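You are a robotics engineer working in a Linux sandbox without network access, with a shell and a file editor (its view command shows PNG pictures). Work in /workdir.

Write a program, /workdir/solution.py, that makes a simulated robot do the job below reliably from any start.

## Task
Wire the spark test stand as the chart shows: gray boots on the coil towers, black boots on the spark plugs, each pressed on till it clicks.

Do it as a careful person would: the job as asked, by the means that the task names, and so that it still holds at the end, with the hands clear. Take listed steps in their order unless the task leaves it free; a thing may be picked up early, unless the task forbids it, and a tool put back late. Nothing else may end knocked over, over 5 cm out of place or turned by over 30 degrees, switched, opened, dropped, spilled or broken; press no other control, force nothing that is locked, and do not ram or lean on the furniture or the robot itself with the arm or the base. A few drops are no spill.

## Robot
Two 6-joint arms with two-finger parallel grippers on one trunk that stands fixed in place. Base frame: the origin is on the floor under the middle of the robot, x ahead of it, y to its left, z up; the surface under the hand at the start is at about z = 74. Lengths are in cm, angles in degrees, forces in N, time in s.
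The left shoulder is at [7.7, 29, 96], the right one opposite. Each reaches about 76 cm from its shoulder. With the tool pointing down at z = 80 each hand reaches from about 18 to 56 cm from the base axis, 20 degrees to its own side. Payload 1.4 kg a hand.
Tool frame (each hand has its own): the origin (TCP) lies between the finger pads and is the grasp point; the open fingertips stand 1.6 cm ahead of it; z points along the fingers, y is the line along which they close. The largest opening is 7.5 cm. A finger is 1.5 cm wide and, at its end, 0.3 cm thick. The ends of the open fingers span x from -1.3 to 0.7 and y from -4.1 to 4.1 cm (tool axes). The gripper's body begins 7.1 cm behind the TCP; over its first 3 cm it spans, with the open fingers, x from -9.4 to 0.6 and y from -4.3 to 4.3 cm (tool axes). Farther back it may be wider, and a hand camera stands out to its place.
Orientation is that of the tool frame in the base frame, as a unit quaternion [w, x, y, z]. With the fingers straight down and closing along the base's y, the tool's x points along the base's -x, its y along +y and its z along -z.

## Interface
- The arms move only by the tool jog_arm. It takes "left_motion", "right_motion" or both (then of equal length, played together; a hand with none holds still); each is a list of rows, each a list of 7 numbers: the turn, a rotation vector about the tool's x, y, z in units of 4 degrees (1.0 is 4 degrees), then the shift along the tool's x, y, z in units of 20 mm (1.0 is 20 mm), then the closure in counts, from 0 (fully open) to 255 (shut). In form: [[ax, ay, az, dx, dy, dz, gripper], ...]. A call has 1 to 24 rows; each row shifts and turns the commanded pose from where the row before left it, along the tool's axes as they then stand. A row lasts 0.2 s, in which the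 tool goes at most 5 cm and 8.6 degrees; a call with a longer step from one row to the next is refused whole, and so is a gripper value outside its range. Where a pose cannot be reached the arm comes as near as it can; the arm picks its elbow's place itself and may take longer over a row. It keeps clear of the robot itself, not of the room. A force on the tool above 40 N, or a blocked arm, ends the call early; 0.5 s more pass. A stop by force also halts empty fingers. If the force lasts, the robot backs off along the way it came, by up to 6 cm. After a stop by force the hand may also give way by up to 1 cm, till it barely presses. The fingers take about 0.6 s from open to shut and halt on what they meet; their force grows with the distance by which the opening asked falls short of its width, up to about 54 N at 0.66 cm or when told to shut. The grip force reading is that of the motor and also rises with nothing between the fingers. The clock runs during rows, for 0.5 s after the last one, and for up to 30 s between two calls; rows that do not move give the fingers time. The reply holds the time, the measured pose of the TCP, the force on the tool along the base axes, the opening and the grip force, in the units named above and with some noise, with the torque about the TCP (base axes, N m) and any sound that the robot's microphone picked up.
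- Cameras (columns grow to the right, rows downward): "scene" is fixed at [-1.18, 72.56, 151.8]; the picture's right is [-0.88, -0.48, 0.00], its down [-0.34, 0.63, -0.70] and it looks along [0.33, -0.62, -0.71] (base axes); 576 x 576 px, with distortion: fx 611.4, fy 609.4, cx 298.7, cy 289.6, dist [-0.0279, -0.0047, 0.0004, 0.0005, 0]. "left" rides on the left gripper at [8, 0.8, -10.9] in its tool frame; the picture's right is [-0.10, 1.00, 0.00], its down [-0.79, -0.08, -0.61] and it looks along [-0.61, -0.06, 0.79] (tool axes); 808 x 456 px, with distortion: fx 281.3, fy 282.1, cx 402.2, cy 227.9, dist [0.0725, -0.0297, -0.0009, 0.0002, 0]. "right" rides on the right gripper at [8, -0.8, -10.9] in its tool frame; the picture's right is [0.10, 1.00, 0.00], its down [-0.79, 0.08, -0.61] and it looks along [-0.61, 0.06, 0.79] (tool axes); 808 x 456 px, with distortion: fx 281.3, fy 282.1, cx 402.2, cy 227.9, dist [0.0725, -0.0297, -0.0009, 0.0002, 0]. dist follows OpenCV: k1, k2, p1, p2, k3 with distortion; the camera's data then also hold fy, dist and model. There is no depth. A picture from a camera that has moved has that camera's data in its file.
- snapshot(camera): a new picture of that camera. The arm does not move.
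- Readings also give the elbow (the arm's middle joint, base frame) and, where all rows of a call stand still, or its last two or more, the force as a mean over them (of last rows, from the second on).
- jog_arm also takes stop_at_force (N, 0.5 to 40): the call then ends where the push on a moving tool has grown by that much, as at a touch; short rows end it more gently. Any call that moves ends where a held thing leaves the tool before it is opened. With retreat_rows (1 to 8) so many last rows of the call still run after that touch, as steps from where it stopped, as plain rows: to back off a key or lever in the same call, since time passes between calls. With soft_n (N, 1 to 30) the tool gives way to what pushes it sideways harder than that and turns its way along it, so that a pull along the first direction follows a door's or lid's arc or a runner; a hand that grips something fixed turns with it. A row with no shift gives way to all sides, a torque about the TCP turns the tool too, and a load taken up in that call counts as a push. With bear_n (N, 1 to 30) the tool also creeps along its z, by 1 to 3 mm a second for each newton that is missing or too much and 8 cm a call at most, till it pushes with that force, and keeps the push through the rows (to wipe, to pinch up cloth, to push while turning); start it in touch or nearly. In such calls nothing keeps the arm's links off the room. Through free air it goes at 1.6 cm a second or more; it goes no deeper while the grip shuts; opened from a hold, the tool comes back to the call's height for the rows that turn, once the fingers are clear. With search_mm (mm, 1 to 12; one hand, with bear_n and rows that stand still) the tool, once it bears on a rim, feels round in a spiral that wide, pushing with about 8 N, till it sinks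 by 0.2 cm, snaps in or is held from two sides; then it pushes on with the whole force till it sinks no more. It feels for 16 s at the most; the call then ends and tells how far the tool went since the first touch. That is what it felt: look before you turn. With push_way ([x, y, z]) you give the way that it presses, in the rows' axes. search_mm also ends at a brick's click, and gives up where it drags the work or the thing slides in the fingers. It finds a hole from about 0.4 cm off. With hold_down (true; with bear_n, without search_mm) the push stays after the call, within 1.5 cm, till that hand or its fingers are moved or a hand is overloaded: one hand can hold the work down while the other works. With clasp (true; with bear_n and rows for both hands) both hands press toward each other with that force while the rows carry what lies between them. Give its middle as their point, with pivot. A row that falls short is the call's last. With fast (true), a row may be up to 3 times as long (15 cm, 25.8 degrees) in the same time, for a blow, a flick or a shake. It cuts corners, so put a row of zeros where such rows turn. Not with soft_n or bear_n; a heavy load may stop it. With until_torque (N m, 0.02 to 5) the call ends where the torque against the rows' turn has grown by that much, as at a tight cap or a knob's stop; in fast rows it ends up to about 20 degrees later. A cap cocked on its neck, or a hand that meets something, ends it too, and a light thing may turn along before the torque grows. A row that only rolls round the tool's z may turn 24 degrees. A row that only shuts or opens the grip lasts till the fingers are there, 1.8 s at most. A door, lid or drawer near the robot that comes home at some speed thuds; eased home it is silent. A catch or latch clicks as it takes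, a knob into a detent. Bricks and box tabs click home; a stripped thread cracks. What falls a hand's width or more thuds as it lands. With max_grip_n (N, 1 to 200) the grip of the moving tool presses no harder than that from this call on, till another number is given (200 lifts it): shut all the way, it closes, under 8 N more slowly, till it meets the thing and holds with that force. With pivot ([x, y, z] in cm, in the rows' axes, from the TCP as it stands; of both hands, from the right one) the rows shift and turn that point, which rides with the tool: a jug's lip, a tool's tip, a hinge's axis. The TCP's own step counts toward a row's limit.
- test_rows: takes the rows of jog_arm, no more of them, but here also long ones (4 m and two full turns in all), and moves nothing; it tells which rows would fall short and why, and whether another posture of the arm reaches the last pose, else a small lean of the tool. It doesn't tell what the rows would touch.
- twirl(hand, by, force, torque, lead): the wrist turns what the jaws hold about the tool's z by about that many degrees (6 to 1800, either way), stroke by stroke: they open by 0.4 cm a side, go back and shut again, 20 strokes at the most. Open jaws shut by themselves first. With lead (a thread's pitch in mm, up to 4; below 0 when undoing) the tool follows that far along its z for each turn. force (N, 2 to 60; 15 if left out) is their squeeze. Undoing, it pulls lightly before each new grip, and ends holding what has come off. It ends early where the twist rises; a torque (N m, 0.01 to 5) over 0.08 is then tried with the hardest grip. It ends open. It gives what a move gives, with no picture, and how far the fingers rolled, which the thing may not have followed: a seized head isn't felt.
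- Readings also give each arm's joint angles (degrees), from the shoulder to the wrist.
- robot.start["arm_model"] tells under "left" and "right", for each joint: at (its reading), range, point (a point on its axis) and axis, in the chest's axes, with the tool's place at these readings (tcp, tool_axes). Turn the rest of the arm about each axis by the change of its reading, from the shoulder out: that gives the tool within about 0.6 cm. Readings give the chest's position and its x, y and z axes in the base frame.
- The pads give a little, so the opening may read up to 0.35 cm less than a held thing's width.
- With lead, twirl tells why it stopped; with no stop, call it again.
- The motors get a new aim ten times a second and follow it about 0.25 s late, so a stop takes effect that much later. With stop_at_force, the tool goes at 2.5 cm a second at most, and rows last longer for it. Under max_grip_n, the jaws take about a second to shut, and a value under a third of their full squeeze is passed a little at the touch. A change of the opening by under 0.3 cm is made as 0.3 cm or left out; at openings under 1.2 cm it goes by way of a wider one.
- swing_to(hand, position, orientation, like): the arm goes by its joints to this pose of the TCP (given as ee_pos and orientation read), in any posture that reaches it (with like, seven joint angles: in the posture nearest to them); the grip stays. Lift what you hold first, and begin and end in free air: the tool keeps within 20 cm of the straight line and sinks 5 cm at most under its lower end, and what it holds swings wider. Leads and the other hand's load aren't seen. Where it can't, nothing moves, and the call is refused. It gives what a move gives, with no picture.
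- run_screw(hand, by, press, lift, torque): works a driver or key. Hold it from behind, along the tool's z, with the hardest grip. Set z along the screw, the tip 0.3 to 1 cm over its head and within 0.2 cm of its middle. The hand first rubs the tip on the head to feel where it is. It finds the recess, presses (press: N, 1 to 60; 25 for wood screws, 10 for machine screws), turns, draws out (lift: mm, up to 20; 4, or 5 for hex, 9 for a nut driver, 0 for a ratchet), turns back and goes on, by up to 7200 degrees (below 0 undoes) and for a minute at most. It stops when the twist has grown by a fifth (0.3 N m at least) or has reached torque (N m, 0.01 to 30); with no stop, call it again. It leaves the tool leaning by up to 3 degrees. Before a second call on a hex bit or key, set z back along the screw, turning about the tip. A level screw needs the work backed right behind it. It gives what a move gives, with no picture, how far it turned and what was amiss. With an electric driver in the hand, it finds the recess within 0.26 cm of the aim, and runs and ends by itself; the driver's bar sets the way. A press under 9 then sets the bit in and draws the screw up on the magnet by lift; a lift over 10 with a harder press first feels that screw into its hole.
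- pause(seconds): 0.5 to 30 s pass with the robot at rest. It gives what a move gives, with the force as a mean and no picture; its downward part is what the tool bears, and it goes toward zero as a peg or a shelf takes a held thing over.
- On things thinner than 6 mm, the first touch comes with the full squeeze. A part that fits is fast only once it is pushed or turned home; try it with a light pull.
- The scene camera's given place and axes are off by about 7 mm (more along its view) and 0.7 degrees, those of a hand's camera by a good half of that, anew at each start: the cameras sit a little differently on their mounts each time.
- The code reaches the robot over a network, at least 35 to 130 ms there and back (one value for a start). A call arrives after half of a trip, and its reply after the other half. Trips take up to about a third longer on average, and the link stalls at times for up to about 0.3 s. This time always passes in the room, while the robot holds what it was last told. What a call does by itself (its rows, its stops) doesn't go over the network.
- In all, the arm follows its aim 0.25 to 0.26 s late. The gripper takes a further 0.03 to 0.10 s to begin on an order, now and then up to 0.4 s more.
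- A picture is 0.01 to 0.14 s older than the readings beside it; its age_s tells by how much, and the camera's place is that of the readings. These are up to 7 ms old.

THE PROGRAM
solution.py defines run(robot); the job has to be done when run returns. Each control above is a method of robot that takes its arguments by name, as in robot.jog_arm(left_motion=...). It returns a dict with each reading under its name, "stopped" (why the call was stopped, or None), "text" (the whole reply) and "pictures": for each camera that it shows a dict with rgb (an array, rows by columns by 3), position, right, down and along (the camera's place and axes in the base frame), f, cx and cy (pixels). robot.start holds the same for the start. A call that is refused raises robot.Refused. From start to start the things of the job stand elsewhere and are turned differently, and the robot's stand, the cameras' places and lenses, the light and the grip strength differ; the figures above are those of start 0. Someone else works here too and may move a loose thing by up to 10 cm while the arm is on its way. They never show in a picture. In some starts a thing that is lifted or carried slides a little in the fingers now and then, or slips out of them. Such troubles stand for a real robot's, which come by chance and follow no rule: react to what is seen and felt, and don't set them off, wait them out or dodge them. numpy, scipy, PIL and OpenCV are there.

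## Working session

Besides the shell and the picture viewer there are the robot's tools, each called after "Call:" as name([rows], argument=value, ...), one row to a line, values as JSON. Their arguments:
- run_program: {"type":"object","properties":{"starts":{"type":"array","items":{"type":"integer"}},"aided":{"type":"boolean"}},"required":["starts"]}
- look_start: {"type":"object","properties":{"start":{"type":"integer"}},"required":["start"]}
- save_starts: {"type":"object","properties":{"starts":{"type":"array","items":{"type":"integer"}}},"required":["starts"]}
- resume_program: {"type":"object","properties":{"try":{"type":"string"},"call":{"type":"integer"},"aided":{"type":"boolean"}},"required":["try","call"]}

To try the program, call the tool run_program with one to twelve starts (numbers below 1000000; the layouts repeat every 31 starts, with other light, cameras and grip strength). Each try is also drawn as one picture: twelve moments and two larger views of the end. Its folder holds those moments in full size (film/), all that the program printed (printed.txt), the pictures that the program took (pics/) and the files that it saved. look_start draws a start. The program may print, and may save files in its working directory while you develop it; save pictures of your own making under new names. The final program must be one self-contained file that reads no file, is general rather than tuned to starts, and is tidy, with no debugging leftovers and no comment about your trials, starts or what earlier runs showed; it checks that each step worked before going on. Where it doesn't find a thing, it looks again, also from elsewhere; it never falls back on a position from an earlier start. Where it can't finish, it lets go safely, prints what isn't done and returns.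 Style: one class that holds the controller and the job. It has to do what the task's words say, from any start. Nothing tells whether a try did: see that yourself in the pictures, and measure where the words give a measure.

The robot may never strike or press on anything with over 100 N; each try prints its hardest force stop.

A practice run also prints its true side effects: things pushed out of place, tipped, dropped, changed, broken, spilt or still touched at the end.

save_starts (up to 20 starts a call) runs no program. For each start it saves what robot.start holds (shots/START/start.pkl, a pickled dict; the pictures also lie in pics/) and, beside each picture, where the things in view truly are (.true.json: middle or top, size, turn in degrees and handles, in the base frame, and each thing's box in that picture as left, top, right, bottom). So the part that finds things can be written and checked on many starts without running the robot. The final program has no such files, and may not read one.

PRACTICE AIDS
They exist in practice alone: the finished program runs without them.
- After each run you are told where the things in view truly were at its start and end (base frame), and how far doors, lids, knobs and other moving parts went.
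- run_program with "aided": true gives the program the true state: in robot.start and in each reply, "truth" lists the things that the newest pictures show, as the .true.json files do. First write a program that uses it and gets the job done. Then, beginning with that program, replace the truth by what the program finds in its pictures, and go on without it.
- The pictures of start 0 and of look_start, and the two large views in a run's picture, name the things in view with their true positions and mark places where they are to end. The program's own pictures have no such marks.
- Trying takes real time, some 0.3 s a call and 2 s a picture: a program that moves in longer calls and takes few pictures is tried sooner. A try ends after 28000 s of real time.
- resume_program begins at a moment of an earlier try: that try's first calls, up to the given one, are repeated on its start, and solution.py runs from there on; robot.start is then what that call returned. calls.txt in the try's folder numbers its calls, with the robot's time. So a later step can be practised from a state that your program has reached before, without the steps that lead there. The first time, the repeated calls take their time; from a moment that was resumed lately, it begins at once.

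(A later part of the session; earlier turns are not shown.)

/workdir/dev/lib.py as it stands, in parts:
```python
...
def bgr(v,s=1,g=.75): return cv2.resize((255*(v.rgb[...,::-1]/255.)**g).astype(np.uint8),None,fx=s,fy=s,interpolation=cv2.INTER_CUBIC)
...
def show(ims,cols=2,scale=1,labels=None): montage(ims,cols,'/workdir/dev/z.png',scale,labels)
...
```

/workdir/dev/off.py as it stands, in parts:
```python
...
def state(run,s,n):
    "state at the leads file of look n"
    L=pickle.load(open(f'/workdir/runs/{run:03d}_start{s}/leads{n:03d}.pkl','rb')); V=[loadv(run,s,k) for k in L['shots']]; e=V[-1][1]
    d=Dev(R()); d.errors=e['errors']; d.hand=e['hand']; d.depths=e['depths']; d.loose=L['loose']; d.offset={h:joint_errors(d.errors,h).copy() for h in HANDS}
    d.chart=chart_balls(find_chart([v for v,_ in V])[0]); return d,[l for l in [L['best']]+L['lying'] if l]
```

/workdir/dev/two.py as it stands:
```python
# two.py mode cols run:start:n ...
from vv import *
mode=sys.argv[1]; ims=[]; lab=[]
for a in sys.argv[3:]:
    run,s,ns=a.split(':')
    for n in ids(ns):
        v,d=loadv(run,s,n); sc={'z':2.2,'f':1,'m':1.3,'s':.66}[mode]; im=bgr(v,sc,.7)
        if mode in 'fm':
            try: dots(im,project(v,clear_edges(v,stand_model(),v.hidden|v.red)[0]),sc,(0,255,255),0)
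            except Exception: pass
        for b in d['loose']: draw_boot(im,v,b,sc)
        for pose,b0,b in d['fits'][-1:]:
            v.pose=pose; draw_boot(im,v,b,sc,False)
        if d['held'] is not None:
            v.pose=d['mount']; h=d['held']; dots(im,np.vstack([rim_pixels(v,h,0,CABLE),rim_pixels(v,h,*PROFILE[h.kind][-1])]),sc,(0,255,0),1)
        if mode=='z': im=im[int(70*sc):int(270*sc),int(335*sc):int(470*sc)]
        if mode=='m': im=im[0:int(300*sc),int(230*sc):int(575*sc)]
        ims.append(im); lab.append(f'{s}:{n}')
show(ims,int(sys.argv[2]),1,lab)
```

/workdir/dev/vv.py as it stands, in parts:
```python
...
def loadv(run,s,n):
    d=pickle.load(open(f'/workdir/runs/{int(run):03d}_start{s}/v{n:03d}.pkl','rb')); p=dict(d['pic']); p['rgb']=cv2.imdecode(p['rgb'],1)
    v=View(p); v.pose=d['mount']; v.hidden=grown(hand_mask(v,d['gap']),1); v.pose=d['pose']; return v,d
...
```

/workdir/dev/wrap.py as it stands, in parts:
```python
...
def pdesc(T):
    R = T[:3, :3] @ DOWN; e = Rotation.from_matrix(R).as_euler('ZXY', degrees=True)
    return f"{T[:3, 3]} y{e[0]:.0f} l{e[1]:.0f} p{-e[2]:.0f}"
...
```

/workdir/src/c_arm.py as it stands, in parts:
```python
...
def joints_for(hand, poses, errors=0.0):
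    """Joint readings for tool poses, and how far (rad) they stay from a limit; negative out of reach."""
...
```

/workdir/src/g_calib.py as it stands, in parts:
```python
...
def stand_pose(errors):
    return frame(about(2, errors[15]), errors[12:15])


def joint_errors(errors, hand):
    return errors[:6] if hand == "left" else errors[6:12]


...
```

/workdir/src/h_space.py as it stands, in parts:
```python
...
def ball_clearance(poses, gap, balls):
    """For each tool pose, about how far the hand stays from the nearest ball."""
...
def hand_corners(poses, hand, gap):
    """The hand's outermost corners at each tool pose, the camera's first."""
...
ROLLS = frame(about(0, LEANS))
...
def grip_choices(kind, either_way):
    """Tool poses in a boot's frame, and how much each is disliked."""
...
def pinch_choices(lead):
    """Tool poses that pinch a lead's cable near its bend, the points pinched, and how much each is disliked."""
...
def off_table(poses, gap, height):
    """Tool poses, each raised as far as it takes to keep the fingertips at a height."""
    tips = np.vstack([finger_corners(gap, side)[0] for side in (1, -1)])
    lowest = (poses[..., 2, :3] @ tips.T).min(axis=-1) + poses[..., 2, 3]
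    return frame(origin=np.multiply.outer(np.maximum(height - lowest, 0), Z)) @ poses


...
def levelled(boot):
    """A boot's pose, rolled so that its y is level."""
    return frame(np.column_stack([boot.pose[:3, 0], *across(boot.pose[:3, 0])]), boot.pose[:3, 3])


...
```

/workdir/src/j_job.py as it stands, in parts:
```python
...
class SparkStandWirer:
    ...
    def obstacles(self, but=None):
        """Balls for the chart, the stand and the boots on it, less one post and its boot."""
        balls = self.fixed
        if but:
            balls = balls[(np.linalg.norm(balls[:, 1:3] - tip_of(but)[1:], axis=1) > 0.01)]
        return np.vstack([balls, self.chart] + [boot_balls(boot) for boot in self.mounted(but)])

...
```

```bash
cd /workdir; for s in 105 46; do echo == $s; grep -n "== op\|#\|!!" runs/029_start$s/log.txt | grep -v "heard: snap" | cut -c1-210 | awk '/A->A/{f=1} f'; done
```

```text
== 105
910:== op 17 A->A c748 t1064 real 2101
922:    # LEAD look 155 g[21.15 14.79  1.  ] yaw-124 up1 m1.04 wing 1 ends 2 others 1
924:    # PINCHPLAN cost 0.92 [28.79 25.32  1.8 ] y34 l0 p36
926:    # PINCH look 156
933:      !! call 767 None ["left hand out of reach, approached as far as the arm can: row 1 (row 1: the arm can't take that pose from this posture; short by 0.0 cm and 3.0 degrees)"]
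936:      !! swing 776
947:    # LEAD look 160 g[18.93 26.24  1.09] yaw-117 up2 m1.04 wing 1 ends 2 others 0
949:    # PINCHPLAN cost 1.09 [23.19 36.06  1.82] y58 l0 p24
962:    # LAY (1, 0.0)
989:    # LEAD look 172 g[-1.92 30.21  1.15] yaw-116 up3 m1.03 wing 1 ends 2 others 0
991:    # PINCHPLAN cost 0.66 [ 8.62 38.24  1.66] y40 l0 p-0
996:    # NOTE c819 look 173 the boot isn't where it was seen
999:== op 18 A->A c821 t1219 real 2351
1010:    # LEAD look 177 g[ 2.92 32.12  1.04] yaw-170 up0 m1.02 wing 1 ends 2 others 0
1012:    # PINCHPLAN cost 0.63 [17.51 34.51  1.77] y-14 l0 p12
1025:    # LAY (1, 0.0)
1041:    # LEAD look 184 g[-3.98 24.05  0.74] yaw-123 up2 m1.01 wing 1 ends 1 others 0
1043:    # PINCHPLAN cost 0.57 [ 4.06 36.49  1.66] y53 l0 p-0
1048:    # NOTE c856 look 185 the boot isn't where it was seen
1051:== op 19 A->A c858 t1299 real 2480
1062:    # LEAD look 189 g[-2.   28.19  0.89] yaw-124 up-1 m1.00 wing 1 ends 2 others 0
1064:    # PINCHPLAN cost 0.60 [ 9.98 36.18  1.66] y49 l0 p-0
1077:    # LAY (1, 0.0)
1104:    # LEAD look 201 g[-2.84 28.9   1.  ] yaw-119 up-1 m1.03 wing 1 ends 2 others 0
1106:    # PINCHPLAN cost 0.59 [ 4.74 39.98  1.66] y39 l0 p-0
1108:    # PINCH look 202
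1111:    # NOTE c904 look 202 the cable isn't where it was seen
1114:== op 20 A->A c907 t1413 real 2675
1125:    # LEAD look 206 g[ 1.69 30.56  1.  ] yaw-168 up0 m1.04 wing 1 ends 2 others 0
1127:    # PINCHPLAN cost 0.65 [15.89 33.18  1.77] y-5 l0 p12
1140:    # LAY (1, 0.0)
1156:    # LEAD look 213 g[-2.44 29.78  0.86] yaw-119 up-3 m0.67 wing 1 ends 1 others 0
1158:    # PINCHPLAN cost 0.78 [ 6.28 41.55  1.66] y21 l0 p-0
1160:    # PINCH look 214
1179:    # LEAD look 218 g[ 0.72 44.14  1.18] yaw-161 up-0 m1.04 wing -1 ends 1 others 0
1180:    # PINCHPLAN cost 0.66 [14.3  45.97  1.77] y-23 l0 p12
1193:    # LAY (1, 1.3)
1209:    # LEAD look 225 g[40.96 44.45  0.87] yaw-3 up-4 m0.75 wing -1 ends 2 others 0
1211:    # PINCHPLAN cost 0.65 [22.29 47.95  1.93] y-10 l5 p24
1213:    # PINCH look 226
1214:      !! call 985 stopped in row 17 (left hand): the force on the tool passed its limit at 40 N (the readings are from after the stop); the commanded pose is now the measured one ['stopped in row 17 (left 
1215:    # NOTE c985 look 225 the arm was stopped on its way
1218:== op 21 A->A c988 t1588 real 2982
1219:      !! swing 990
1250:    # NOTE c1018 look 238 no loose lead was found
1253:== op 22 A->A c1021 t1660 real 3071
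1277:    # LEAD look 247 g[24.17 50.83  0.92] yaw-42 up-2 m0.59 wing -1 ends 1 others 2
1278:    # PINCHPLAN cost 1.47 [10.53 49.06  2.45] y50 l-10 p36
1280:    # PINCH look 248
1299:    # LEAD look 252 g[-1.37 39.1   1.52] yaw-119 up-6 m0.98 wing 1 ends 1 others 1
1301:    # PINCHPLAN cost 0.35 [ 5.99 46.65  1.88] y21 l0 p-0
1314:    # LAY (1, 0.0)
1330:    # LEAD look 259 g[-7.11 34.68  1.26] yaw-97 up-7 m1.04 wing 1 ends 1 others 1
1378:== op 23 C->1 c1129 t1866 real 3459
1426:== op 24 A->3 c1170 t1910 real 3558
1442:    # NOTE c1182 look 276 the black boot wasn't found
1445:== op 25 A->3 c1185 t1997 real 3701
1461:    # BLACK look 282 b[ 0.01 17.56  0.88] yaw12 up-0 m0.27
1471:    # DRAW b[ 0.01 17.56  0.88] yaw12 up-0 m0.27 (-1, 4, 0) left 0.46 [-4.66 16.53  1.96] y30 l-8 p-10
1472:    # PINCH look 283
1477:    # NOTE c1206 look 283 the fingers missed the cable
== 46
1224:== op 19 A->A c1032 t1505 real 2838
1235:    # LEAD look 217 g[26.28 22.01  0.55] yaw-120 up4 m1.04 wing 1 ends 2 others 0
1237:    # PINCHPLAN cost 50.84 [32.05 32.78  2.  ] y52 l-10 p36
1240:    # NOTE c1040 look 217 the hand can't get at the boot
1243:== op 20 A->A c1043 t1527 real 2866
1254:    # LEAD look 221 g[26.41 21.96  0.45] yaw-119 up4 m1.04 wing 1 ends 2 others 0
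1256:    # PINCHPLAN cost 37.21 [32.79 34.2   2.  ] y43 l-10 p36
1259:    # NOTE c1051 look 221 the hand can't get at the boot
1262:== op 21 A->A c1053 t1546 real 2891
1273:    # LEAD look 225 g[26.34 22.03  0.5 ] yaw-120 up4 m1.04 wing 1 ends 2 others 0
1275:    # PINCHPLAN cost 60.50 [32.83 34.08  2.  ] y48 l-10 p36
1278:    # NOTE c1061 look 225 the hand can't get at the boot
1281:== op 22 A->A c1063 t1564 real 2916
1292:    # LEAD look 229 g[26.31 22.    0.54] yaw-120 up5 m1.04 wing 1 ends 2 others 0
1294:    # PINCHPLAN cost 59.76 [31.94 32.85  2.  ] y54 l-10 p36
1297:    # NOTE c1071 look 229 the hand can't get at the boot
1300:== op 23 A->A c1073 t1583 real 2944
1311:    # LEAD look 233 g[26.3  21.99  0.54] yaw-120 up5 m1.04 wing 1 ends 2 others 0
1313:    # PINCHPLAN cost 57.29 [32.76 34.19  2.  ] y49 l-10 p36
1316:    # NOTE c1081 look 233 the hand can't get at the boot
```

View /workdir/runs/029_start46/film.png

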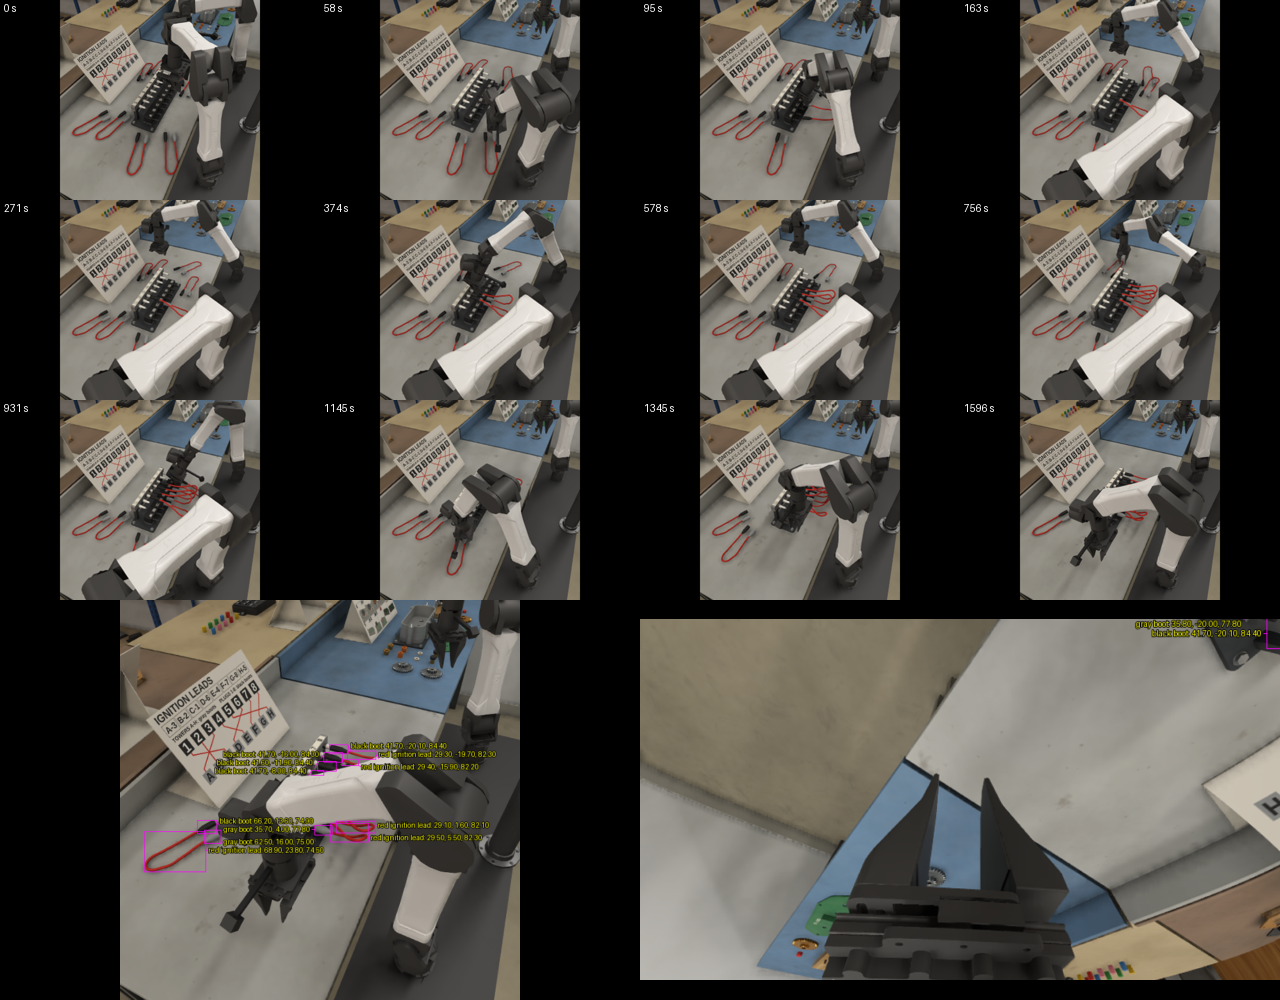

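```bash
cd /workdir; cat > /tmp/t3.py <<'E'
exec(open('/workdir/dev/off.py').read())
d,leads=state(29,46,217); print(np.degrees(d.errors[:12]),d.errors[12:]); L=leads[0]
print(L.points[::3]); print('chart',d.chart[[0,13,-1,-2]])
def parts(s,hand,poses,gap,balls):
    based = stand_pose(s.errors) @ poses
    joints, room = joints_for(hand, based, joint_errors(s.errors, hand))
    return room,ball_clearance(poses,gap,balls),hand_corners(poses,hand,gap)[...,2].min(1),np.degrees(joints)
poses,nodes,dis=pinch_choices(L); poses=off_table(poses,2.1,.3)
room,bc,h,q=parts(d,'left',poses,2.1,d.obstacles())
o=np.argsort(-np.minimum(room*5,bc))[:8]
for k in o: print(nodes[k],pdesc(poses[k]),room[k].round(2),bc[k].round(2),q[k].round())
g=L.boots['gray']; grips,_=grip_choices('gray',True); poses=(levelled(g)@ROLLS[:,None]@grips).reshape(-1,4,4)
room,bc,h,q=parts(d,'left',poses,3.2,d.obstacles())
o=np.argsort(-np.minimum(np.minimum(room*5,bc),h*3))[:8]
for k in o: print(pdesc(poses[k]),room[k].round(2),bc[k].round(2),h[k].round(2),q[k].round())
E
python /tmp/t3.py; cd dev; python two.py f 2 029:46:215,216
```

```text
[ 3.   -0.33  0.56 -5.01 -1.01 -2.18 -2.9   0.36  0.64  2.92  1.44 -0.44] [35.87 -7.95 73.91 -0.06]
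[[25.35 20.36  0.7 ]
 [26.53 22.44  0.52]
 [27.84 24.46  0.43]
 [28.93 26.58  0.17]
 [29.85 28.76 -0.22]
 [30.92 30.89 -0.56]
 [32.19 32.9  -0.82]
 [33.81 34.65 -1.02]
 [35.81 35.93 -1.33]
 [37.77 35.49 -0.76]
 [37.78 33.18 -0.32]
 [36.74 31.02 -0.37]
 [35.56 28.93 -0.45]
 [34.51 26.77 -0.49]
 [33.59 24.56 -0.48]
 [32.7  22.33 -0.49]
 [30.3  19.65 -0.05]]
chart [[ 32.99 -28.33   0.3    2.  ]
 [ 33.51  10.67   0.3    2.  ]
 [ 45.26  10.51   0.     2.  ]
 [ 44.74 -28.48   0.     2.  ]]
18 [32.05 32.78  2.  ] y52 l-10 p36 -0.4 10.13 [  7.  88.  13.  55. 116.  57.]
19 [32.53 33.42  2.  ] y48 l-10 p36 -0.41 10.95 [  6.  88.  13.  53. 114.  53.]
20 [33.1  33.98  2.  ] y44 l-10 p36 -0.43 11.58 [  5.  88.  13.  52. 112.  48.]
21 [33.64 34.57  2.  ] y39 l-10 p36 -0.44 12.66 [  4.  88.  13.  50. 108.  42.]
17 [31.56 32.15  2.  ] y56 l-10 p36 -0.45 8.87 [  8.  88.  13.  58. 119.  63.]
16 [31.16 31.46  2.  ] y59 l-10 p36 -0.48 8.06 [  9.  88.  13.  60. 120.  66.]
15 [30.8  30.75  2.  ] y62 l-10 p36 -0.54 7.2 [ 10.  88.  13.  62. 122.  71.]
14 [30.43 30.04  2.  ] y63 l-10 p36 -0.54 6.85 [ 11.  88.  13.  63. 123.  73.]
[25.73 21.53  1.59] y-119 l14 p0 0.04 1.92 -0.18 [ 18.  79.  30.  62.  88. -99.]
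[25.87 21.79  1.57] y-119 l14 p0 0.03 1.96 -0.2 [ 18.  79.  29.  63.  88. -99.]
[26.02 22.05  1.55] y-119 l14 p0 0.01 1.96 -0.23 [ 17.  80.  28.  63.  88. -99.]
[25.67 21.44  1.61] y-119 l14 p-6 0.12 2.14 -0.23 [ 20.  77.  35.  58.  94. -97.]
[26.17 22.31  1.52] y-119 l14 p0 -0.0 1.96 -0.25 [ 17.  81.  27.  64.  88. -99.]
[25.77 21.6   1.57] y-119 l14 p5 -0.06 1.96 -0.25 [  16.   83.   22.   68.   83. -100.]
[25.82 21.7   1.58] y-119 l14 p-6 0.11 2.14 -0.26 [ 19.  77.  34.  58.  94. -97.]
[25.92 21.86  1.55] y-119 l14 p5 -0.07 1.96 -0.28 [  16.   84.   19.   69.   83. -101.]
```

View /workdir/dev/z.png

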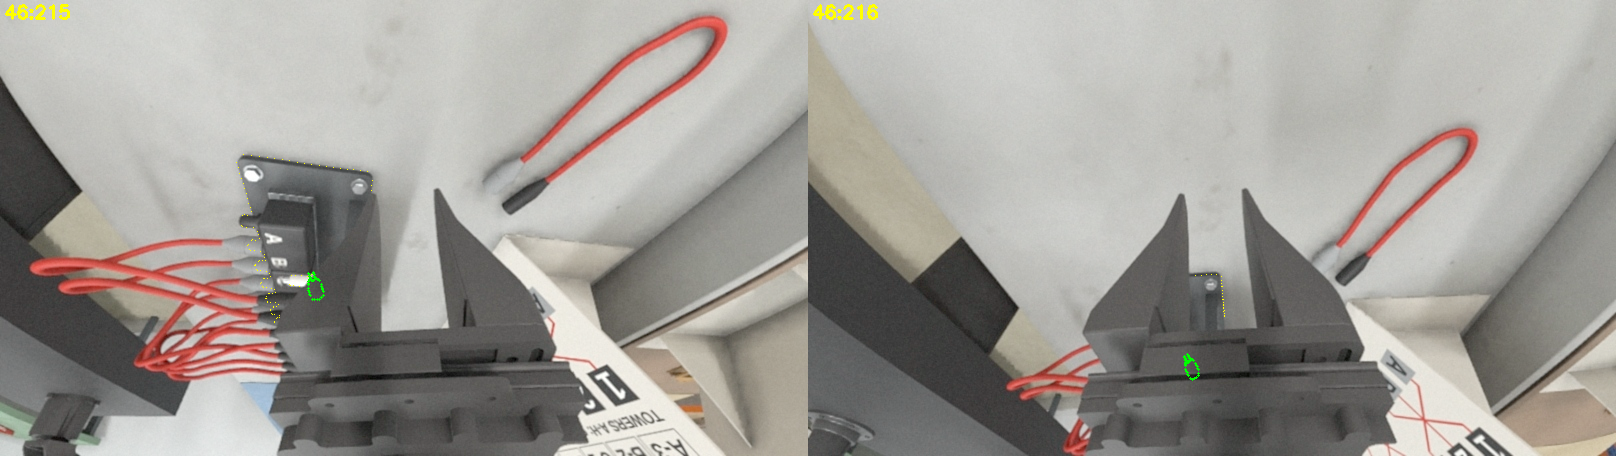

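```bash
cd /workdir; sed -n 910,1050p runs/029_start105/log.txt | cut -c1-200 | grep -v "^    travel.*15.0[01]\]"
```

```text
== op 17 A->A c748 t1064 real 2101
    travel c749 t1069 l [-4.21 25.62 15.73] y-90 l0 p-0 err [ 0.17  0.17 -0.12] q [ 10.   5. 120.  59.  90. -81.]
    look 152 c750 l share 0.82 at [-4.02 25.78 15.64] y-90 l0 p0 corr [ 0.02 -0.01  0.04] [-0.12  0.21 -0.1 ] gap 2.96 cpu 1.5
    travel c751 t1073 l [14.93 28.17 15.38] y-75 l0 p10 err [-0.11  0.15  0.06] q [ -1.  47.  58.  76.  80. -77.]
    look 153 c752 l share 0.93 at [14.7  28.28 15.42] y-75 l0 p9 corr [-0.12 -0.04 -0.02] [ 0.09  0.09 -0.08] gap 2.96 cpu 1.5
    travel c753 t1076 l [13.79 36.88 15.6 ] y-90 l0 p-10 err [-0.11  0.06 -0.18] q [ -5.  44.  66.  73. 100. -95.]
    look 154 c754 l share -1.00 at [13.68 36.94 15.41] y-90 l-0 p-10 corr [0. 0. 0.] [0. 0. 0.] gap 2.96 cpu 1.2
    travel c755 t1079 l [-4.21 39.62 15.73] y-90 l0 p-0 err [-0.08  0.14  0.02] q [ -18.    6.  117.   60.   90. -109.]
    look 155 c756 l share -1.00 at [-4.29 39.76 15.75] y-90 l-0 p-0 corr [0. 0. 0.] [0. 0. 0.] gap 2.96 cpu 1.3
    loose g[21.15 14.79  1.  ] yaw-124 up1 m1.04; b[22.81 12.82  0.53] yaw-133 up0 m0.95; g[32.09 22.29  0.33] yaw34 up-6 m0.72; g[32.03 21.    1.06] yaw-125 up2 m0.62
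    plan g[21.15 14.79  1.  ] yaw-124 up1 m1.04 -> left cost 3.56 grip [ 1.62 -0.11  0.89] y-0 l7 p17 cpu 0.1
    plan g[32.03 21.    1.06] yaw-125 up2 m0.62 -> left cost 24.30 grip [ 2.41 -0.52  0.83] y-0 l32 p5 cpu 0.1
    # LEAD look 155 g[21.15 14.79  1.  ] yaw-124 up1 m1.04 wing 1 ends 2 others 1
    plan g[21.15 14.79  1.  ] yaw-124 up1 m1.04 -> left cost 3.56 grip [ 1.62 -0.11  0.89] y-0 l7 p17 cpu 0.1
    # PINCHPLAN cost 0.92 [28.79 25.32  1.8 ] y34 l0 p36
    plan g[21.15 14.79  1.  ] yaw-124 up1 m1.04 -> left cost 2.15 grip [ 2.72 -0.25  0.99] y180 l-14 p-10 cpu 0.1
    # PINCH look 156
    travel c759 t1089 l [28.79 25.32  5.8 ] y34 l0 p36 err [-0.1   0.    0.01] q [  4.  69.  42.  42. 111.  31.]
    look 156 c760 l share 0.00 at [28.69 25.32  5.81] y33 l0 p36 corr [0. 0. 0.] [0. 0. 0.] gap 2.07 cpu 1.5
    reach c761 [28.84 25.23  2.6 ] y34 l0 p36 [-0.09  0.07  0.01] F [-3.2, 0.8, 0.7]
    squeeze gap 0.59 60.1
    follow c765 [28.85 25.33  3.94] y33 l-0 p37 F [4.0, -1.5, -1.9] gap 0.59
    follow c766 [23.8  38.86  2.11] y47 l1 p34 F [-10.9, -2.4, 1.4] gap 0.59
      !! call 767 None ["left hand out of reach, approached as far as the arm can: row 1 (row 1: the arm can't take that pose from this posture; short by 0.0 cm and 3.0 degrees)"]
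    reach c770 [23.03 37.52  4.06] y47 l-0 p34 [0.9  1.03 0.3 ] [1.6  0.3  1.11] [1.77 0.32 1.16] F [1.0, 1.1, -0.3]
    reach c773 [24.8  37.84  8.22] y47 l-2 p36 [1.73 0.34 1.02] [1.78 0.21 1.05] [1.73 0.27 1.04] F [-3.0, -1.4, -0.8]
      !! swing 776
    travel c776 t1117 l [-4.21 25.62 15.73] y-90 l0 p-0 err [ 0.15 -0.03 -0.01] q [ 10.   4. 120.  58.  90. -81.]
    look 157 c777 l share 0.93 at [-3.98 25.67 15.7 ] y-90 l1 p-0 corr [ 0.08  0.08 -0.03] [-0.02  0.29  0.18] gap 3.2 cpu 1.5
    travel c778 t1121 l [14.93 28.17 15.38] y-75 l0 p10 err [-0.04 -0.09  0.15] q [ -1.  47.  58.  76.  80. -77.]
    look 158 c779 l share 0.95 at [14.79 28.06 15.48] y-75 l0 p10 corr [-0.11 -0.02 -0.05] [ 0.1   0.16 -0.03] gap 3.2 cpu 1.5
    travel c780 t1124 l [13.79 36.88 15.6 ] y-90 l0 p-10 err [-0.03 -0.07  0.01] q [ -5.  44.  66.  73. 100. -95.]
    look 159 c781 l share -1.00 at [13.76 36.8  15.61] y-90 l-0 p-10 corr [0. 0. 0.] [0. 0. 0.] gap 3.2 cpu 1.4
    travel c782 t1129 l [-4.21 39.62 15.73] y-90 l0 p-0 err [-0.11 -0.02 -0.16] q [ -18.    6.  118.   59.   90. -109.]
    look 160 c783 l share -1.00 at [-4.32 39.6  15.57] y-90 l-0 p-0 corr [0. 0. 0.] [0. 0. 0.] gap 3.2 cpu 1.6
    loose b[16.25 27.72  0.77] yaw-141 up1 m1.04; g[18.93 26.24  1.09] yaw-117 up2 m1.04; g[27.11 35.66  0.5 ] yaw37 up-0 m0.76
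    plan g[18.93 26.24  1.09] yaw-117 up2 m1.04 -> left cost 2.80 grip [2.11 0.   0.98] y-0 l0 p5 cpu 0.2
    # LEAD look 160 g[18.93 26.24  1.09] yaw-117 up2 m1.04 wing 1 ends 2 others 0
    plan g[18.93 26.24  1.09] yaw-117 up2 m1.04 -> left cost 2.80 grip [2.11 0.   0.98] y-0 l0 p5 cpu 0.2
    # PINCHPLAN cost 1.09 [23.19 36.06  1.82] y58 l0 p24
    plan g[18.93 26.24  1.09] yaw-117 up2 m1.04 -> left cost 0.55 grip [2.25 0.   0.71] y-0 l0 p-4 cpu 0.1
    plan g[18.93 26.24  1.09] yaw-117 up2 m1.04 -> left cost 0.55 grip [2.25 0.   0.71] y-0 l0 p-4 cpu 0.1
    travel c784 t1135 l [18.95 26.28  6.81] y-117 l0 p-2 err [-0.17 -0.14  0.08] q [   5.   56.   62.   65.   92. -112.]
    look 161 c785 l share 0.00 at [18.78 26.13  6.88] y-117 l-0 p-2 corr [0. 0. 0.] [0. 0. 0.] gap 3.2 cpu 1.3
    plan g[18.79 26.23  0.96] yaw-114 up0 m1.03 -> left cost 0.12 grip [2.49 0.   0.7 ] y-0 l0 p1 cpu 0.3
    reach c786 [18.87 25.79  3.86] y-114 l0 p1 [ 0.06 -0.01  0.05] F [-4.3, 0.7, 1.2]
    look 162 c787 l share 0.00 at [18.93 25.78  3.91] y-114 l-0 p1 corr [0. 0. 0.] [0. 0. 0.] gap 3.2 cpu 1.4
    reach c789 [18.86 25.75  1.64] y-113 l0 p-1 [-0.04  0.04  0.14] [-0.01 -0.08 -0.1 ] F [1.6, 0.4, 0.5]
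    look 163 c790 l share 0.00 at [18.85 25.66  1.54] y-114 l0 p-1 corr [0. 0. 0.] [0. 0. 0.] gap 3.2 cpu 1.4
    boot g[18.84 26.04  1.01] yaw-114 up-3 m1.04 
    squeeze gap 1.25 60.6
    follow c792 [18.73 25.69  5.24] y-114 l-0 p-1 F [-0.5, 0.1, -1.5] gap 1.25
    # LAY (1, 0.0)
    follow c793 [-0.72 25.47 22.72] y-91 l0 p4 F [3.9, -0.1, -1.1] gap 1.21
    travel c793 t1147 l [-1.   25.7  22.87] y-90 l0 p3 err [ 0.28 -0.23 -0.16] q [  7.   8.  99.  76.  86. -84.]
    follow c794 [-3.06 25.6   2.28] y-90 l0 p3 F [-0.5, 1.0, 0.6] gap 1.21
    reach c796 [-3.11 25.88  4.78] y-90 l-0 p3 [-0.14  0.05 -0.  ] F [0.5, 1.1, -0.7]
    reach c797 [-3.25 25.92  7.78] y-90 l-0 p3 [-0.1   0.02  0.01] F [0.7, 0.6, -0.7]
    travel c798 t1155 l [-4.21 25.62 15.73] y-90 l0 p-0 err [-0.03 -0.05 -0.05] q [ 10.   4. 120.  59.  90. -81.]
    look 164 c799 l share 0.73 at [-4.19 25.64 15.72] y-90 l-0 p0 corr [0.06 0.07 0.04] [-0.01  0.22  0.12] gap 3.24 cpu 1.6
    travel c800 t1160 l [14.93 28.17 15.38] y-75 l0 p10 err [-0.59 -0.18  0.28] q [ -1.  46.  58.  78.  80. -76.]
    look 165 c801 l share 0.91 at [14.23 27.95 15.69] y-75 l-1 p10 corr [-0.11 -0.04  0.03] [-0.03  0.09 -0.13] gap 3.24 cpu 2.0
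    travel c802 t1163 l [13.79 36.88 15.6 ] y-90 l0 p-10 err [-0.22 -0.3  -0.1 ] q [ -5.  44.  66.  74.  99. -95.]
    look 166 c803 l share -1.00 at [13.57 36.57 15.5 ] y-90 l-1 p-9 corr [0. 0. 0.] [0. 0. 0.] gap 3.24 cpu 1.4
    travel c804 t1167 l [-4.21 39.62 15.73] y-90 l0 p-0 err [ 0.03 -0.01  0.08] q [ -18.    6.  117.   60.   90. -109.]
    look 167 c805 l share -1.00 at [-4.18 39.61 15.81] y-90 l-0 p-0 corr [0. 0. 0.] [0. 0. 0.] gap 3.24 cpu 1.3
    loose g[-4.82 24.23 -0.15] yaw-125 up2 m0.95; g[-2.05 30.37  1.03] yaw-118 up0 m0.70; g[ 8.34 38.47  1.1 ] yaw47 up2 m0.69; b[-2.21 22.59  0.92] yaw-132 up1 m0.25; g[ 6.37 30.64  0.95] yaw43 up-1 
    travel c807 t1177 l [-8.62  5.79 15.73] y-0 l0 p-0 err [-0.13 -0.08  0.  ] q [ 37.  18. 103.  62.  90.  36.]
    look 168 c808 l share 0.88 at [-8.61  5.72 15.76] y0 l-0 p0 corr [0.15 0.02 0.03] [ 0.01 -0.22  0.15] gap 3.24 cpu 1.6
    travel c809 t1191 l [-10.49  22.43  15.73] y-60 l0 p-0 err [-0.02 -0.06 -0.03] q [ 18.  -2. 127.  59.  90. -42.]
    look 169 c810 l share 0.95 at [-10.54  22.32  15.78] y-60 l0 p-0 corr [-0.03 -0.05  0.08] [-0.07 -0.06 -0.06] gap 3.24 cpu 1.6
    travel c811 t1196 l [-8.41 48.51 15.73] y-70 l0 p-0 err [ 0.04 -0.01  0.06] q [ -36.   10.  113.   60.   90. -107.]
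    look 170 c812 l share -1.00 at [-8.37 48.5  15.79] y-70 l0 p-0 corr [0. 0. 0.] [0. 0. 0.] gap 3.24 cpu 1.6
    travel c813 t1200 l [10.53 47.93 15.6 ] y-70 l0 p-10 err [-0.23 -0.15  0.15] q [-19.  48.  59.  77. 100. -90.]
    look 171 c814 l share -1.00 at [10.3  47.79 15.75] y-70 l-0 p-10 corr [0. 0. 0.] [0. 0. 0.] gap 3.24 cpu 1.4
    travel c815 t1204 l [21.77 33.12 15.14] y-70 l15 p-0 err [-0.46  0.28 -0.03] q [ -2.  55.  46.  69.  96. -73.]
    look 172 c816 l share 0.73 at [21.11 33.52 14.95] y-70 l14 p-2 corr [-0.2   0.12 -0.16] [0.01 0.36 0.05] gap 3.24 cpu 1.9
    loose b[-0.45 28.13  0.65] yaw-127 up1 m1.04; g[-1.92 30.21  1.15] yaw-116 up3 m1.03; b[11.03 -9.96  0.78] yaw-60 up-1 m0.60; g[ 8.57 -9.73  0.97] yaw-38 up-0 m0.00; g[17.92 28.66  0.96] yaw20 up-
    plan g[-1.92 30.21  1.15] yaw-116 up3 m1.03 -> left cost 4.15 grip [2.11 0.24 0.95] y0 l-14 p5 cpu 0.2
    # LEAD look 172 g[-1.92 30.21  1.15] yaw-116 up3 m1.03 wing 1 ends 2 others 0
    plan g[-1.92 30.21  1.15] yaw-116 up3 m1.03 -> left cost 4.15 grip [2.11 0.24 0.95] y0 l-14 p5 cpu 0.2
    # PINCHPLAN cost 0.66 [ 8.62 38.24  1.66] y40 l0 p-0
    plan g[-1.92 30.21  1.15] yaw-116 up3 m1.03 -> left cost 0.87 grip [ 3.01 -0.    0.66] y180 l0 p9 cpu 0.1
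    plan g[-1.92 30.21  1.15] yaw-116 up3 m1.03 -> left cost 0.87 grip [ 3.01 -0.    0.66] y180 l0 p9 cpu 0.1
    travel c818 t1216 l [-2.17 29.69  6.85] y64 l0 p6 err [ 0.09 -0.05 -0.02] q [-11.  20. 123.  37.  94.  52.]
    look 173 c819 l share 0.00 at [-2.07 29.64  6.83] y64 l-0 p6 corr [0. 0. 0.] [0. 0. 0.] gap 3.24 cpu 1.3
    # NOTE c819 look 173 the boot isn't where it was seen
    reach c820 [-2.19 29.42  9.32] y64 l-0 p6 [-0.01 -0.05 -0.13] F [0.2, -0.3, -1.2]
    reach c821 [-2.2  29.37 12.19] y64 l0 p6 [ 0.05 -0.03  0.02] F [1.3, -0.3, -1.8]
== op 18 A->A c821 t1219 real 2351
    travel c823 t1225 l [-4.21 25.62 15.73] y-90 l0 p-0 err [-0.03  0.04  0.05] q [ 10.   4. 120.  59.  90. -80.]
    look 174 c824 l share 0.91 at [-4.16 25.75 15.77] y-90 l-0 p-0 corr [ 0.08  0.08 -0.01] [-0.05  0.24  0.11] gap 3.24 cpu 1.8
    travel c825 t1230 l [14.93 28.17 15.38] y-75 l0 p10 err [-0.04  0.05 -0.06] q [ -1.  47.  58.  77.  80. -77.]
    look 175 c826 l share 0.93 at [14.81 28.18 15.27] y-75 l-0 p10 corr [-0.08 -0.05 -0.05] [ 0.11  0.14 -0.01] gap 3.24 cpu 1.7
    travel c827 t1234 l [13.79 36.88 15.6 ] y-90 l0 p-10 err [-0.08 -0.14 -0.12] q [ -4.  44.  66.  73. 100. -95.]
    look 176 c828 l share -1.00 at [13.71 36.74 15.48] y-90 l-0 p-10 corr [0. 0. 0.] [0. 0. 0.] gap 3.24 cpu 1.4
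    travel c829 t1238 l [-4.21 39.62 15.73] y-90 l0 p-0 err [ 0.05  0.11 -0.05] q [ -18.    7.  117.   59.   90. -109.]
    look 177 c830 l share -1.00 at [-4.16 39.73 15.68] y-90 l-0 p-0 corr [0. 0. 0.] [0. 0. 0.] gap 3.24 cpu 1.7
    loose b[ 5.05 25.15  0.73] yaw-168 up1 m1.04; g[ 2.92 32.12  1.04] yaw-170 up0 m1.02; g[17.63 28.12  0.85] yaw-1 up-4 m0.50; g[17.9  27.62  1.09] yaw-127 up1 m0.43
    plan g[ 2.92 32.12  1.04] yaw-170 up0 m1.02 -> left cost 87.01 grip [ 2.15 -0.3   0.48] y-0 l32 p45 cpu 0.2
    # LEAD look 177 g[ 2.92 32.12  1.04] yaw-170 up0 m1.02 wing 1 ends 2 others 0
    plan g[ 2.92 32.12  1.04] yaw-170 up0 m1.02 -> left cost 87.01 grip [ 2.15 -0.3   0.48] y-0 l32 p45 cpu 0.2
    # PINCHPLAN cost 0.63 [17.51 34.51  1.77] y-14 l0 p12
    plan g[ 2.92 32.12  1.04] yaw-170 up0 m1.02 -> left cost 0.49 grip [ 2.96 -0.    0.68] y180 l0 p5 cpu 0.1
    plan g[ 2.92 32.12  1.04] yaw-170 up0 m1.02 -> left cost 0.49 grip [ 2.96 -0.    0.68] y180 l0 p5 cpu 0.1
    travel c831 t1247 l [ 2.09 31.98  6.72] y10 l0 p5 err [-0.04  0.09  0.1 ] q [-10.  30. 107.  42.  90.  -2.]
    look 178 c832 l share 0.84 at [ 1.97 32.    6.79] y9 l-0 p5 corr [-0.08 -0.08 -0.04] [-0.25  0.11  0.11] gap 3.24 cpu 1.8
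    plan g[ 2.75 31.89  1.03] yaw-168 up-1 m1.04 -> left cost 0.50 grip [ 2.96 -0.    0.68] y180 l0 p5 cpu 0.1
    reach c835 [ 1.88 31.71  3.9 ] y12 l0 p6 [-0.14  0.05  0.1 ] [-0.05 -0.04 -0.14] [ 0.03 -0.02 -0.02] F [0.4, 0.4, -0.4]
    look 179 c836 l share 0.86 at [ 1.83 31.61  3.86] y12 l-0 p6 corr [-0.07 -0.09 -0.02] [ 0.04 -0.16  0.11] gap 3.24 cpu 1.5
    reach c837 [ 1.81 31.67  1.68] y11 l0 p7 [0.09 0.02 0.09] F [-0.6, 0.1, 1.2]
    look 180 c838 l share 0.94 at [ 1.91 31.59  1.79] y12 l0 p7 corr [ 0.01 -0.1   0.02] [ 0.03 -0.08  0.12] gap 3.24 cpu 2.0
    boot g[ 2.67 31.8   1.13] yaw-168 up0 m0.72 
    squeeze gap 1.25 60.2
    follow c840 [ 1.67 31.63  5.44] y12 l0 p7 F [0.8, -1.3, -2.3] gap 1.25
    # LAY (1, 0.0)
    follow c841 [-0.71 25.06 22.83] y90 l-1 p7 F [-1.4, 1.1, -2.5] gap 1.25
    travel c841 t1261 l [-1.   25.22 22.92] y90 l0 p7 err [ 0.29 -0.16 -0.1 ] q [-2.  7. 99. 76. 97. 86.]
    follow c842 [-2.85 25.13  2.27] y90 l-0 p7 F [0.6, 0.7, 1.4] gap 1.25
    reach c844 [-2.98 24.82  4.69] y90 l-0 p7 [-0.    0.02 -0.14] F [0.1, -0.9, -1.8]
    reach c845 [-2.98 24.84  7.55] y90 l-0 p7 [ 0.04  0.12 -0.21] F [-0.4, -0.2, -1.9]
    travel c847 t1275 l [-4.21 25.62 15.73] y-90 l0 p-0 err [ 0.06  0.11 -0.02] q [ 10.   5. 119.  59.  90. -81.]
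    look 181 c848 l share 0.77 at [-4.08 25.79 15.73] y-90 l-0 p-0 corr [0.07 0.06 0.02] [-0.06  0.22  0.02] gap 3.24 cpu 1.7
    travel c849 t1280 l [14.93 28.17 15.38] y-75 l0 p10 err [-0.56 -0.06  0.3 ] q [ -1.  46.  59.  77.  80. -76.]
    look 182 c850 l share 0.85 at [14.27 28.08 15.7 ] y-75 l-0 p10 corr [-0.1  -0.03  0.01] [ 0.    0.04 -0.14] gap 3.24 cpu 2.1
    travel c851 t1284 l [13.79 36.88 15.6 ] y-90 l0 p-10 err [-0.23 -0.19 -0.17] q [ -5.  44.  66.  73.  99. -95.]
    look 183 c852 l share -1.00 at [13.56 36.69 15.43] y-90 l-0 p-9 corr [0. 0. 0.] [0. 0. 0.] gap 3.24 cpu 1.3
    travel c853 t1288 l [-4.21 39.62 15.73] y-90 l0 p-0 err [ 0.01  0.02 -0.03] q [ -18.    7.  117.   60.   90. -109.]
    look 184 c854 l share -1.00 at [-4.2  39.64 15.7 ] y-90 l-0 p-0 corr [0. 0. 0.] [0. 0. 0.] gap 3.24 cpu 1.3
    loose b[-2.4  21.17 -0.04] yaw-134 up-0 m1.04; g[-3.98 24.05  0.74] yaw-123 up2 m1.01; g[10.07 35.25  0.52] yaw37 up-1 m0.65; g[ 7.7 29.8  0.9] yaw42 up-2 m0.60; g[11.74 35.    1.04] yaw-81 up0 m0
    plan g[-3.98 24.05  0.74] yaw-123 up2 m1.01 -> left cost 2.54 grip [2.11 0.   0.98] y-0 l0 p5 cpu 0.2
    # LEAD look 184 g[-3.98 24.05  0.74] yaw-123 up2 m1.01 wing 1 ends 1 others 0
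    plan g[-3.98 24.05  0.74] yaw-123 up2 m1.01 -> left cost 2.54 grip [2.11 0.   0.98] y-0 l0 p5 cpu 0.3
    # PINCHPLAN cost 0.57 [ 4.06 36.49  1.66] y53 l0 p-0
    plan g[-3.98 24.05  0.74] yaw-123 up2 m1.01 -> left cost 0.27 grip [2.27 0.   1.01] y-0 l0 p-4 cpu 0.2
    plan g[-3.98 24.05  0.74] yaw-123 up2 m1.01 -> left cost 0.27 grip [2.27 0.   1.01] y-0 l0 p-4 cpu 0.2
    travel c855 t1295 l [-3.94 24.11  6.75] y-123 l0 p-2 err [0.02 0.04 0.11] q [  14.   12.  135.   36.   91. -110.]
    look 185 c856 l share 0.97 at [-3.95 24.16  6.88] y-123 l-0 p-2 corr [-0.03  0.01  0.02] [ 0.04 -0.13  0.03] gap 3.24 cpu 1.6
    # NOTE c856 look 185 the boot isn't where it was seen
    reach c857 [-3.98 24.1   9.38] y-123 l-0 p-2 [-0.07  0.02  0.03] F [0.0, 0.7, -1.3]
    reach c858 [-4.06 24.12 12.4 ] y-123 l-0 p-2 [-0.    0.04 -0.14] F [-0.1, -1.5, -3.1]
```

```bash
cd /workdir/dev; python two.py m 4 029:105:164,167,172,173,174,181,184,185
```

```text
(no output)
```

View /workdir/dev/z.png

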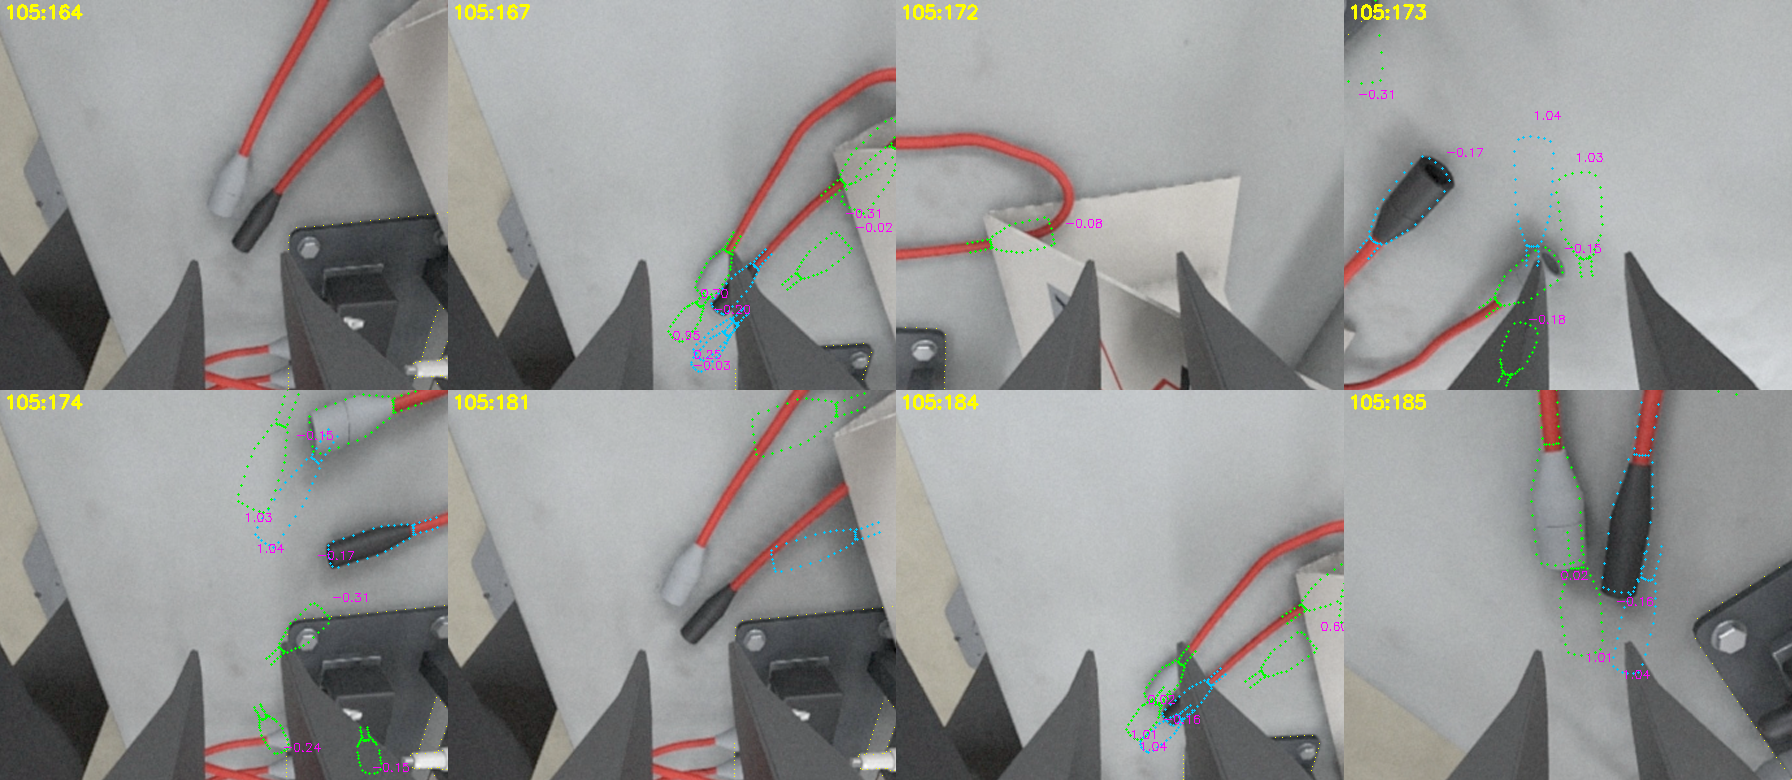

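View /workdir/runs/029_start105/film.png

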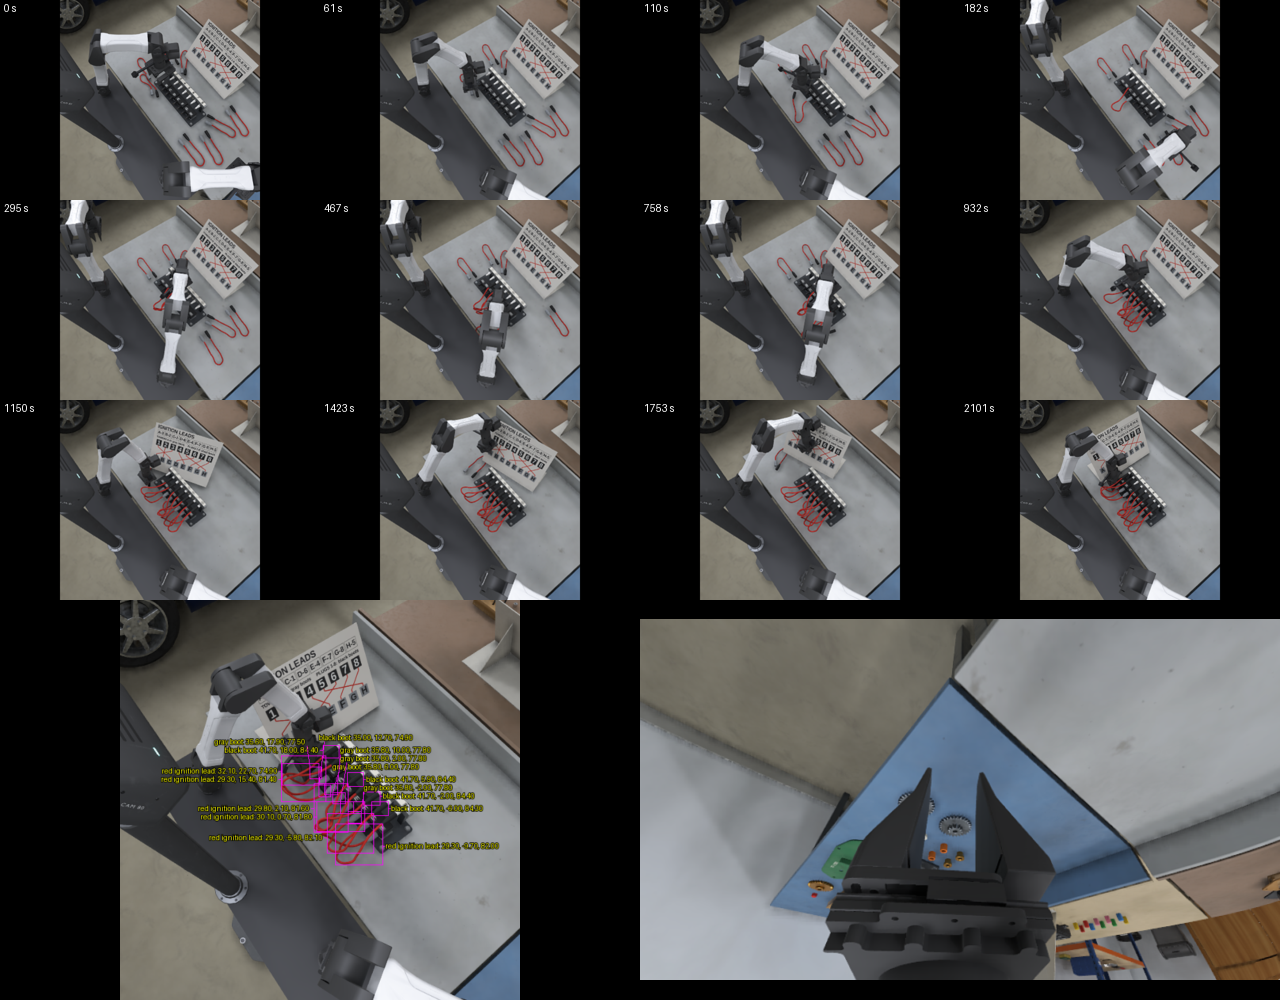

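```bash
cd /workdir/dev; cat > /tmp/p.py <<'E'
import sys; sys.path.insert(0,'/workdir/dev')
from vv import *
ims=[]
for n,(x0,x1,y0,y1) in ((153,(400,700,40,260)),(154,(400,700,100,320)),(156,(250,550,20,240)),(158,(400,700,0,220))):
    v,d=loadv(29,105,n); im=bgr(v,3,.7); ims.append(im[y0*3:y1*3,x0*3:x1*3])
show(ims,2,1,['153','154','156','158'])
E
python /tmp/p.py
```

```text
(no output)
```

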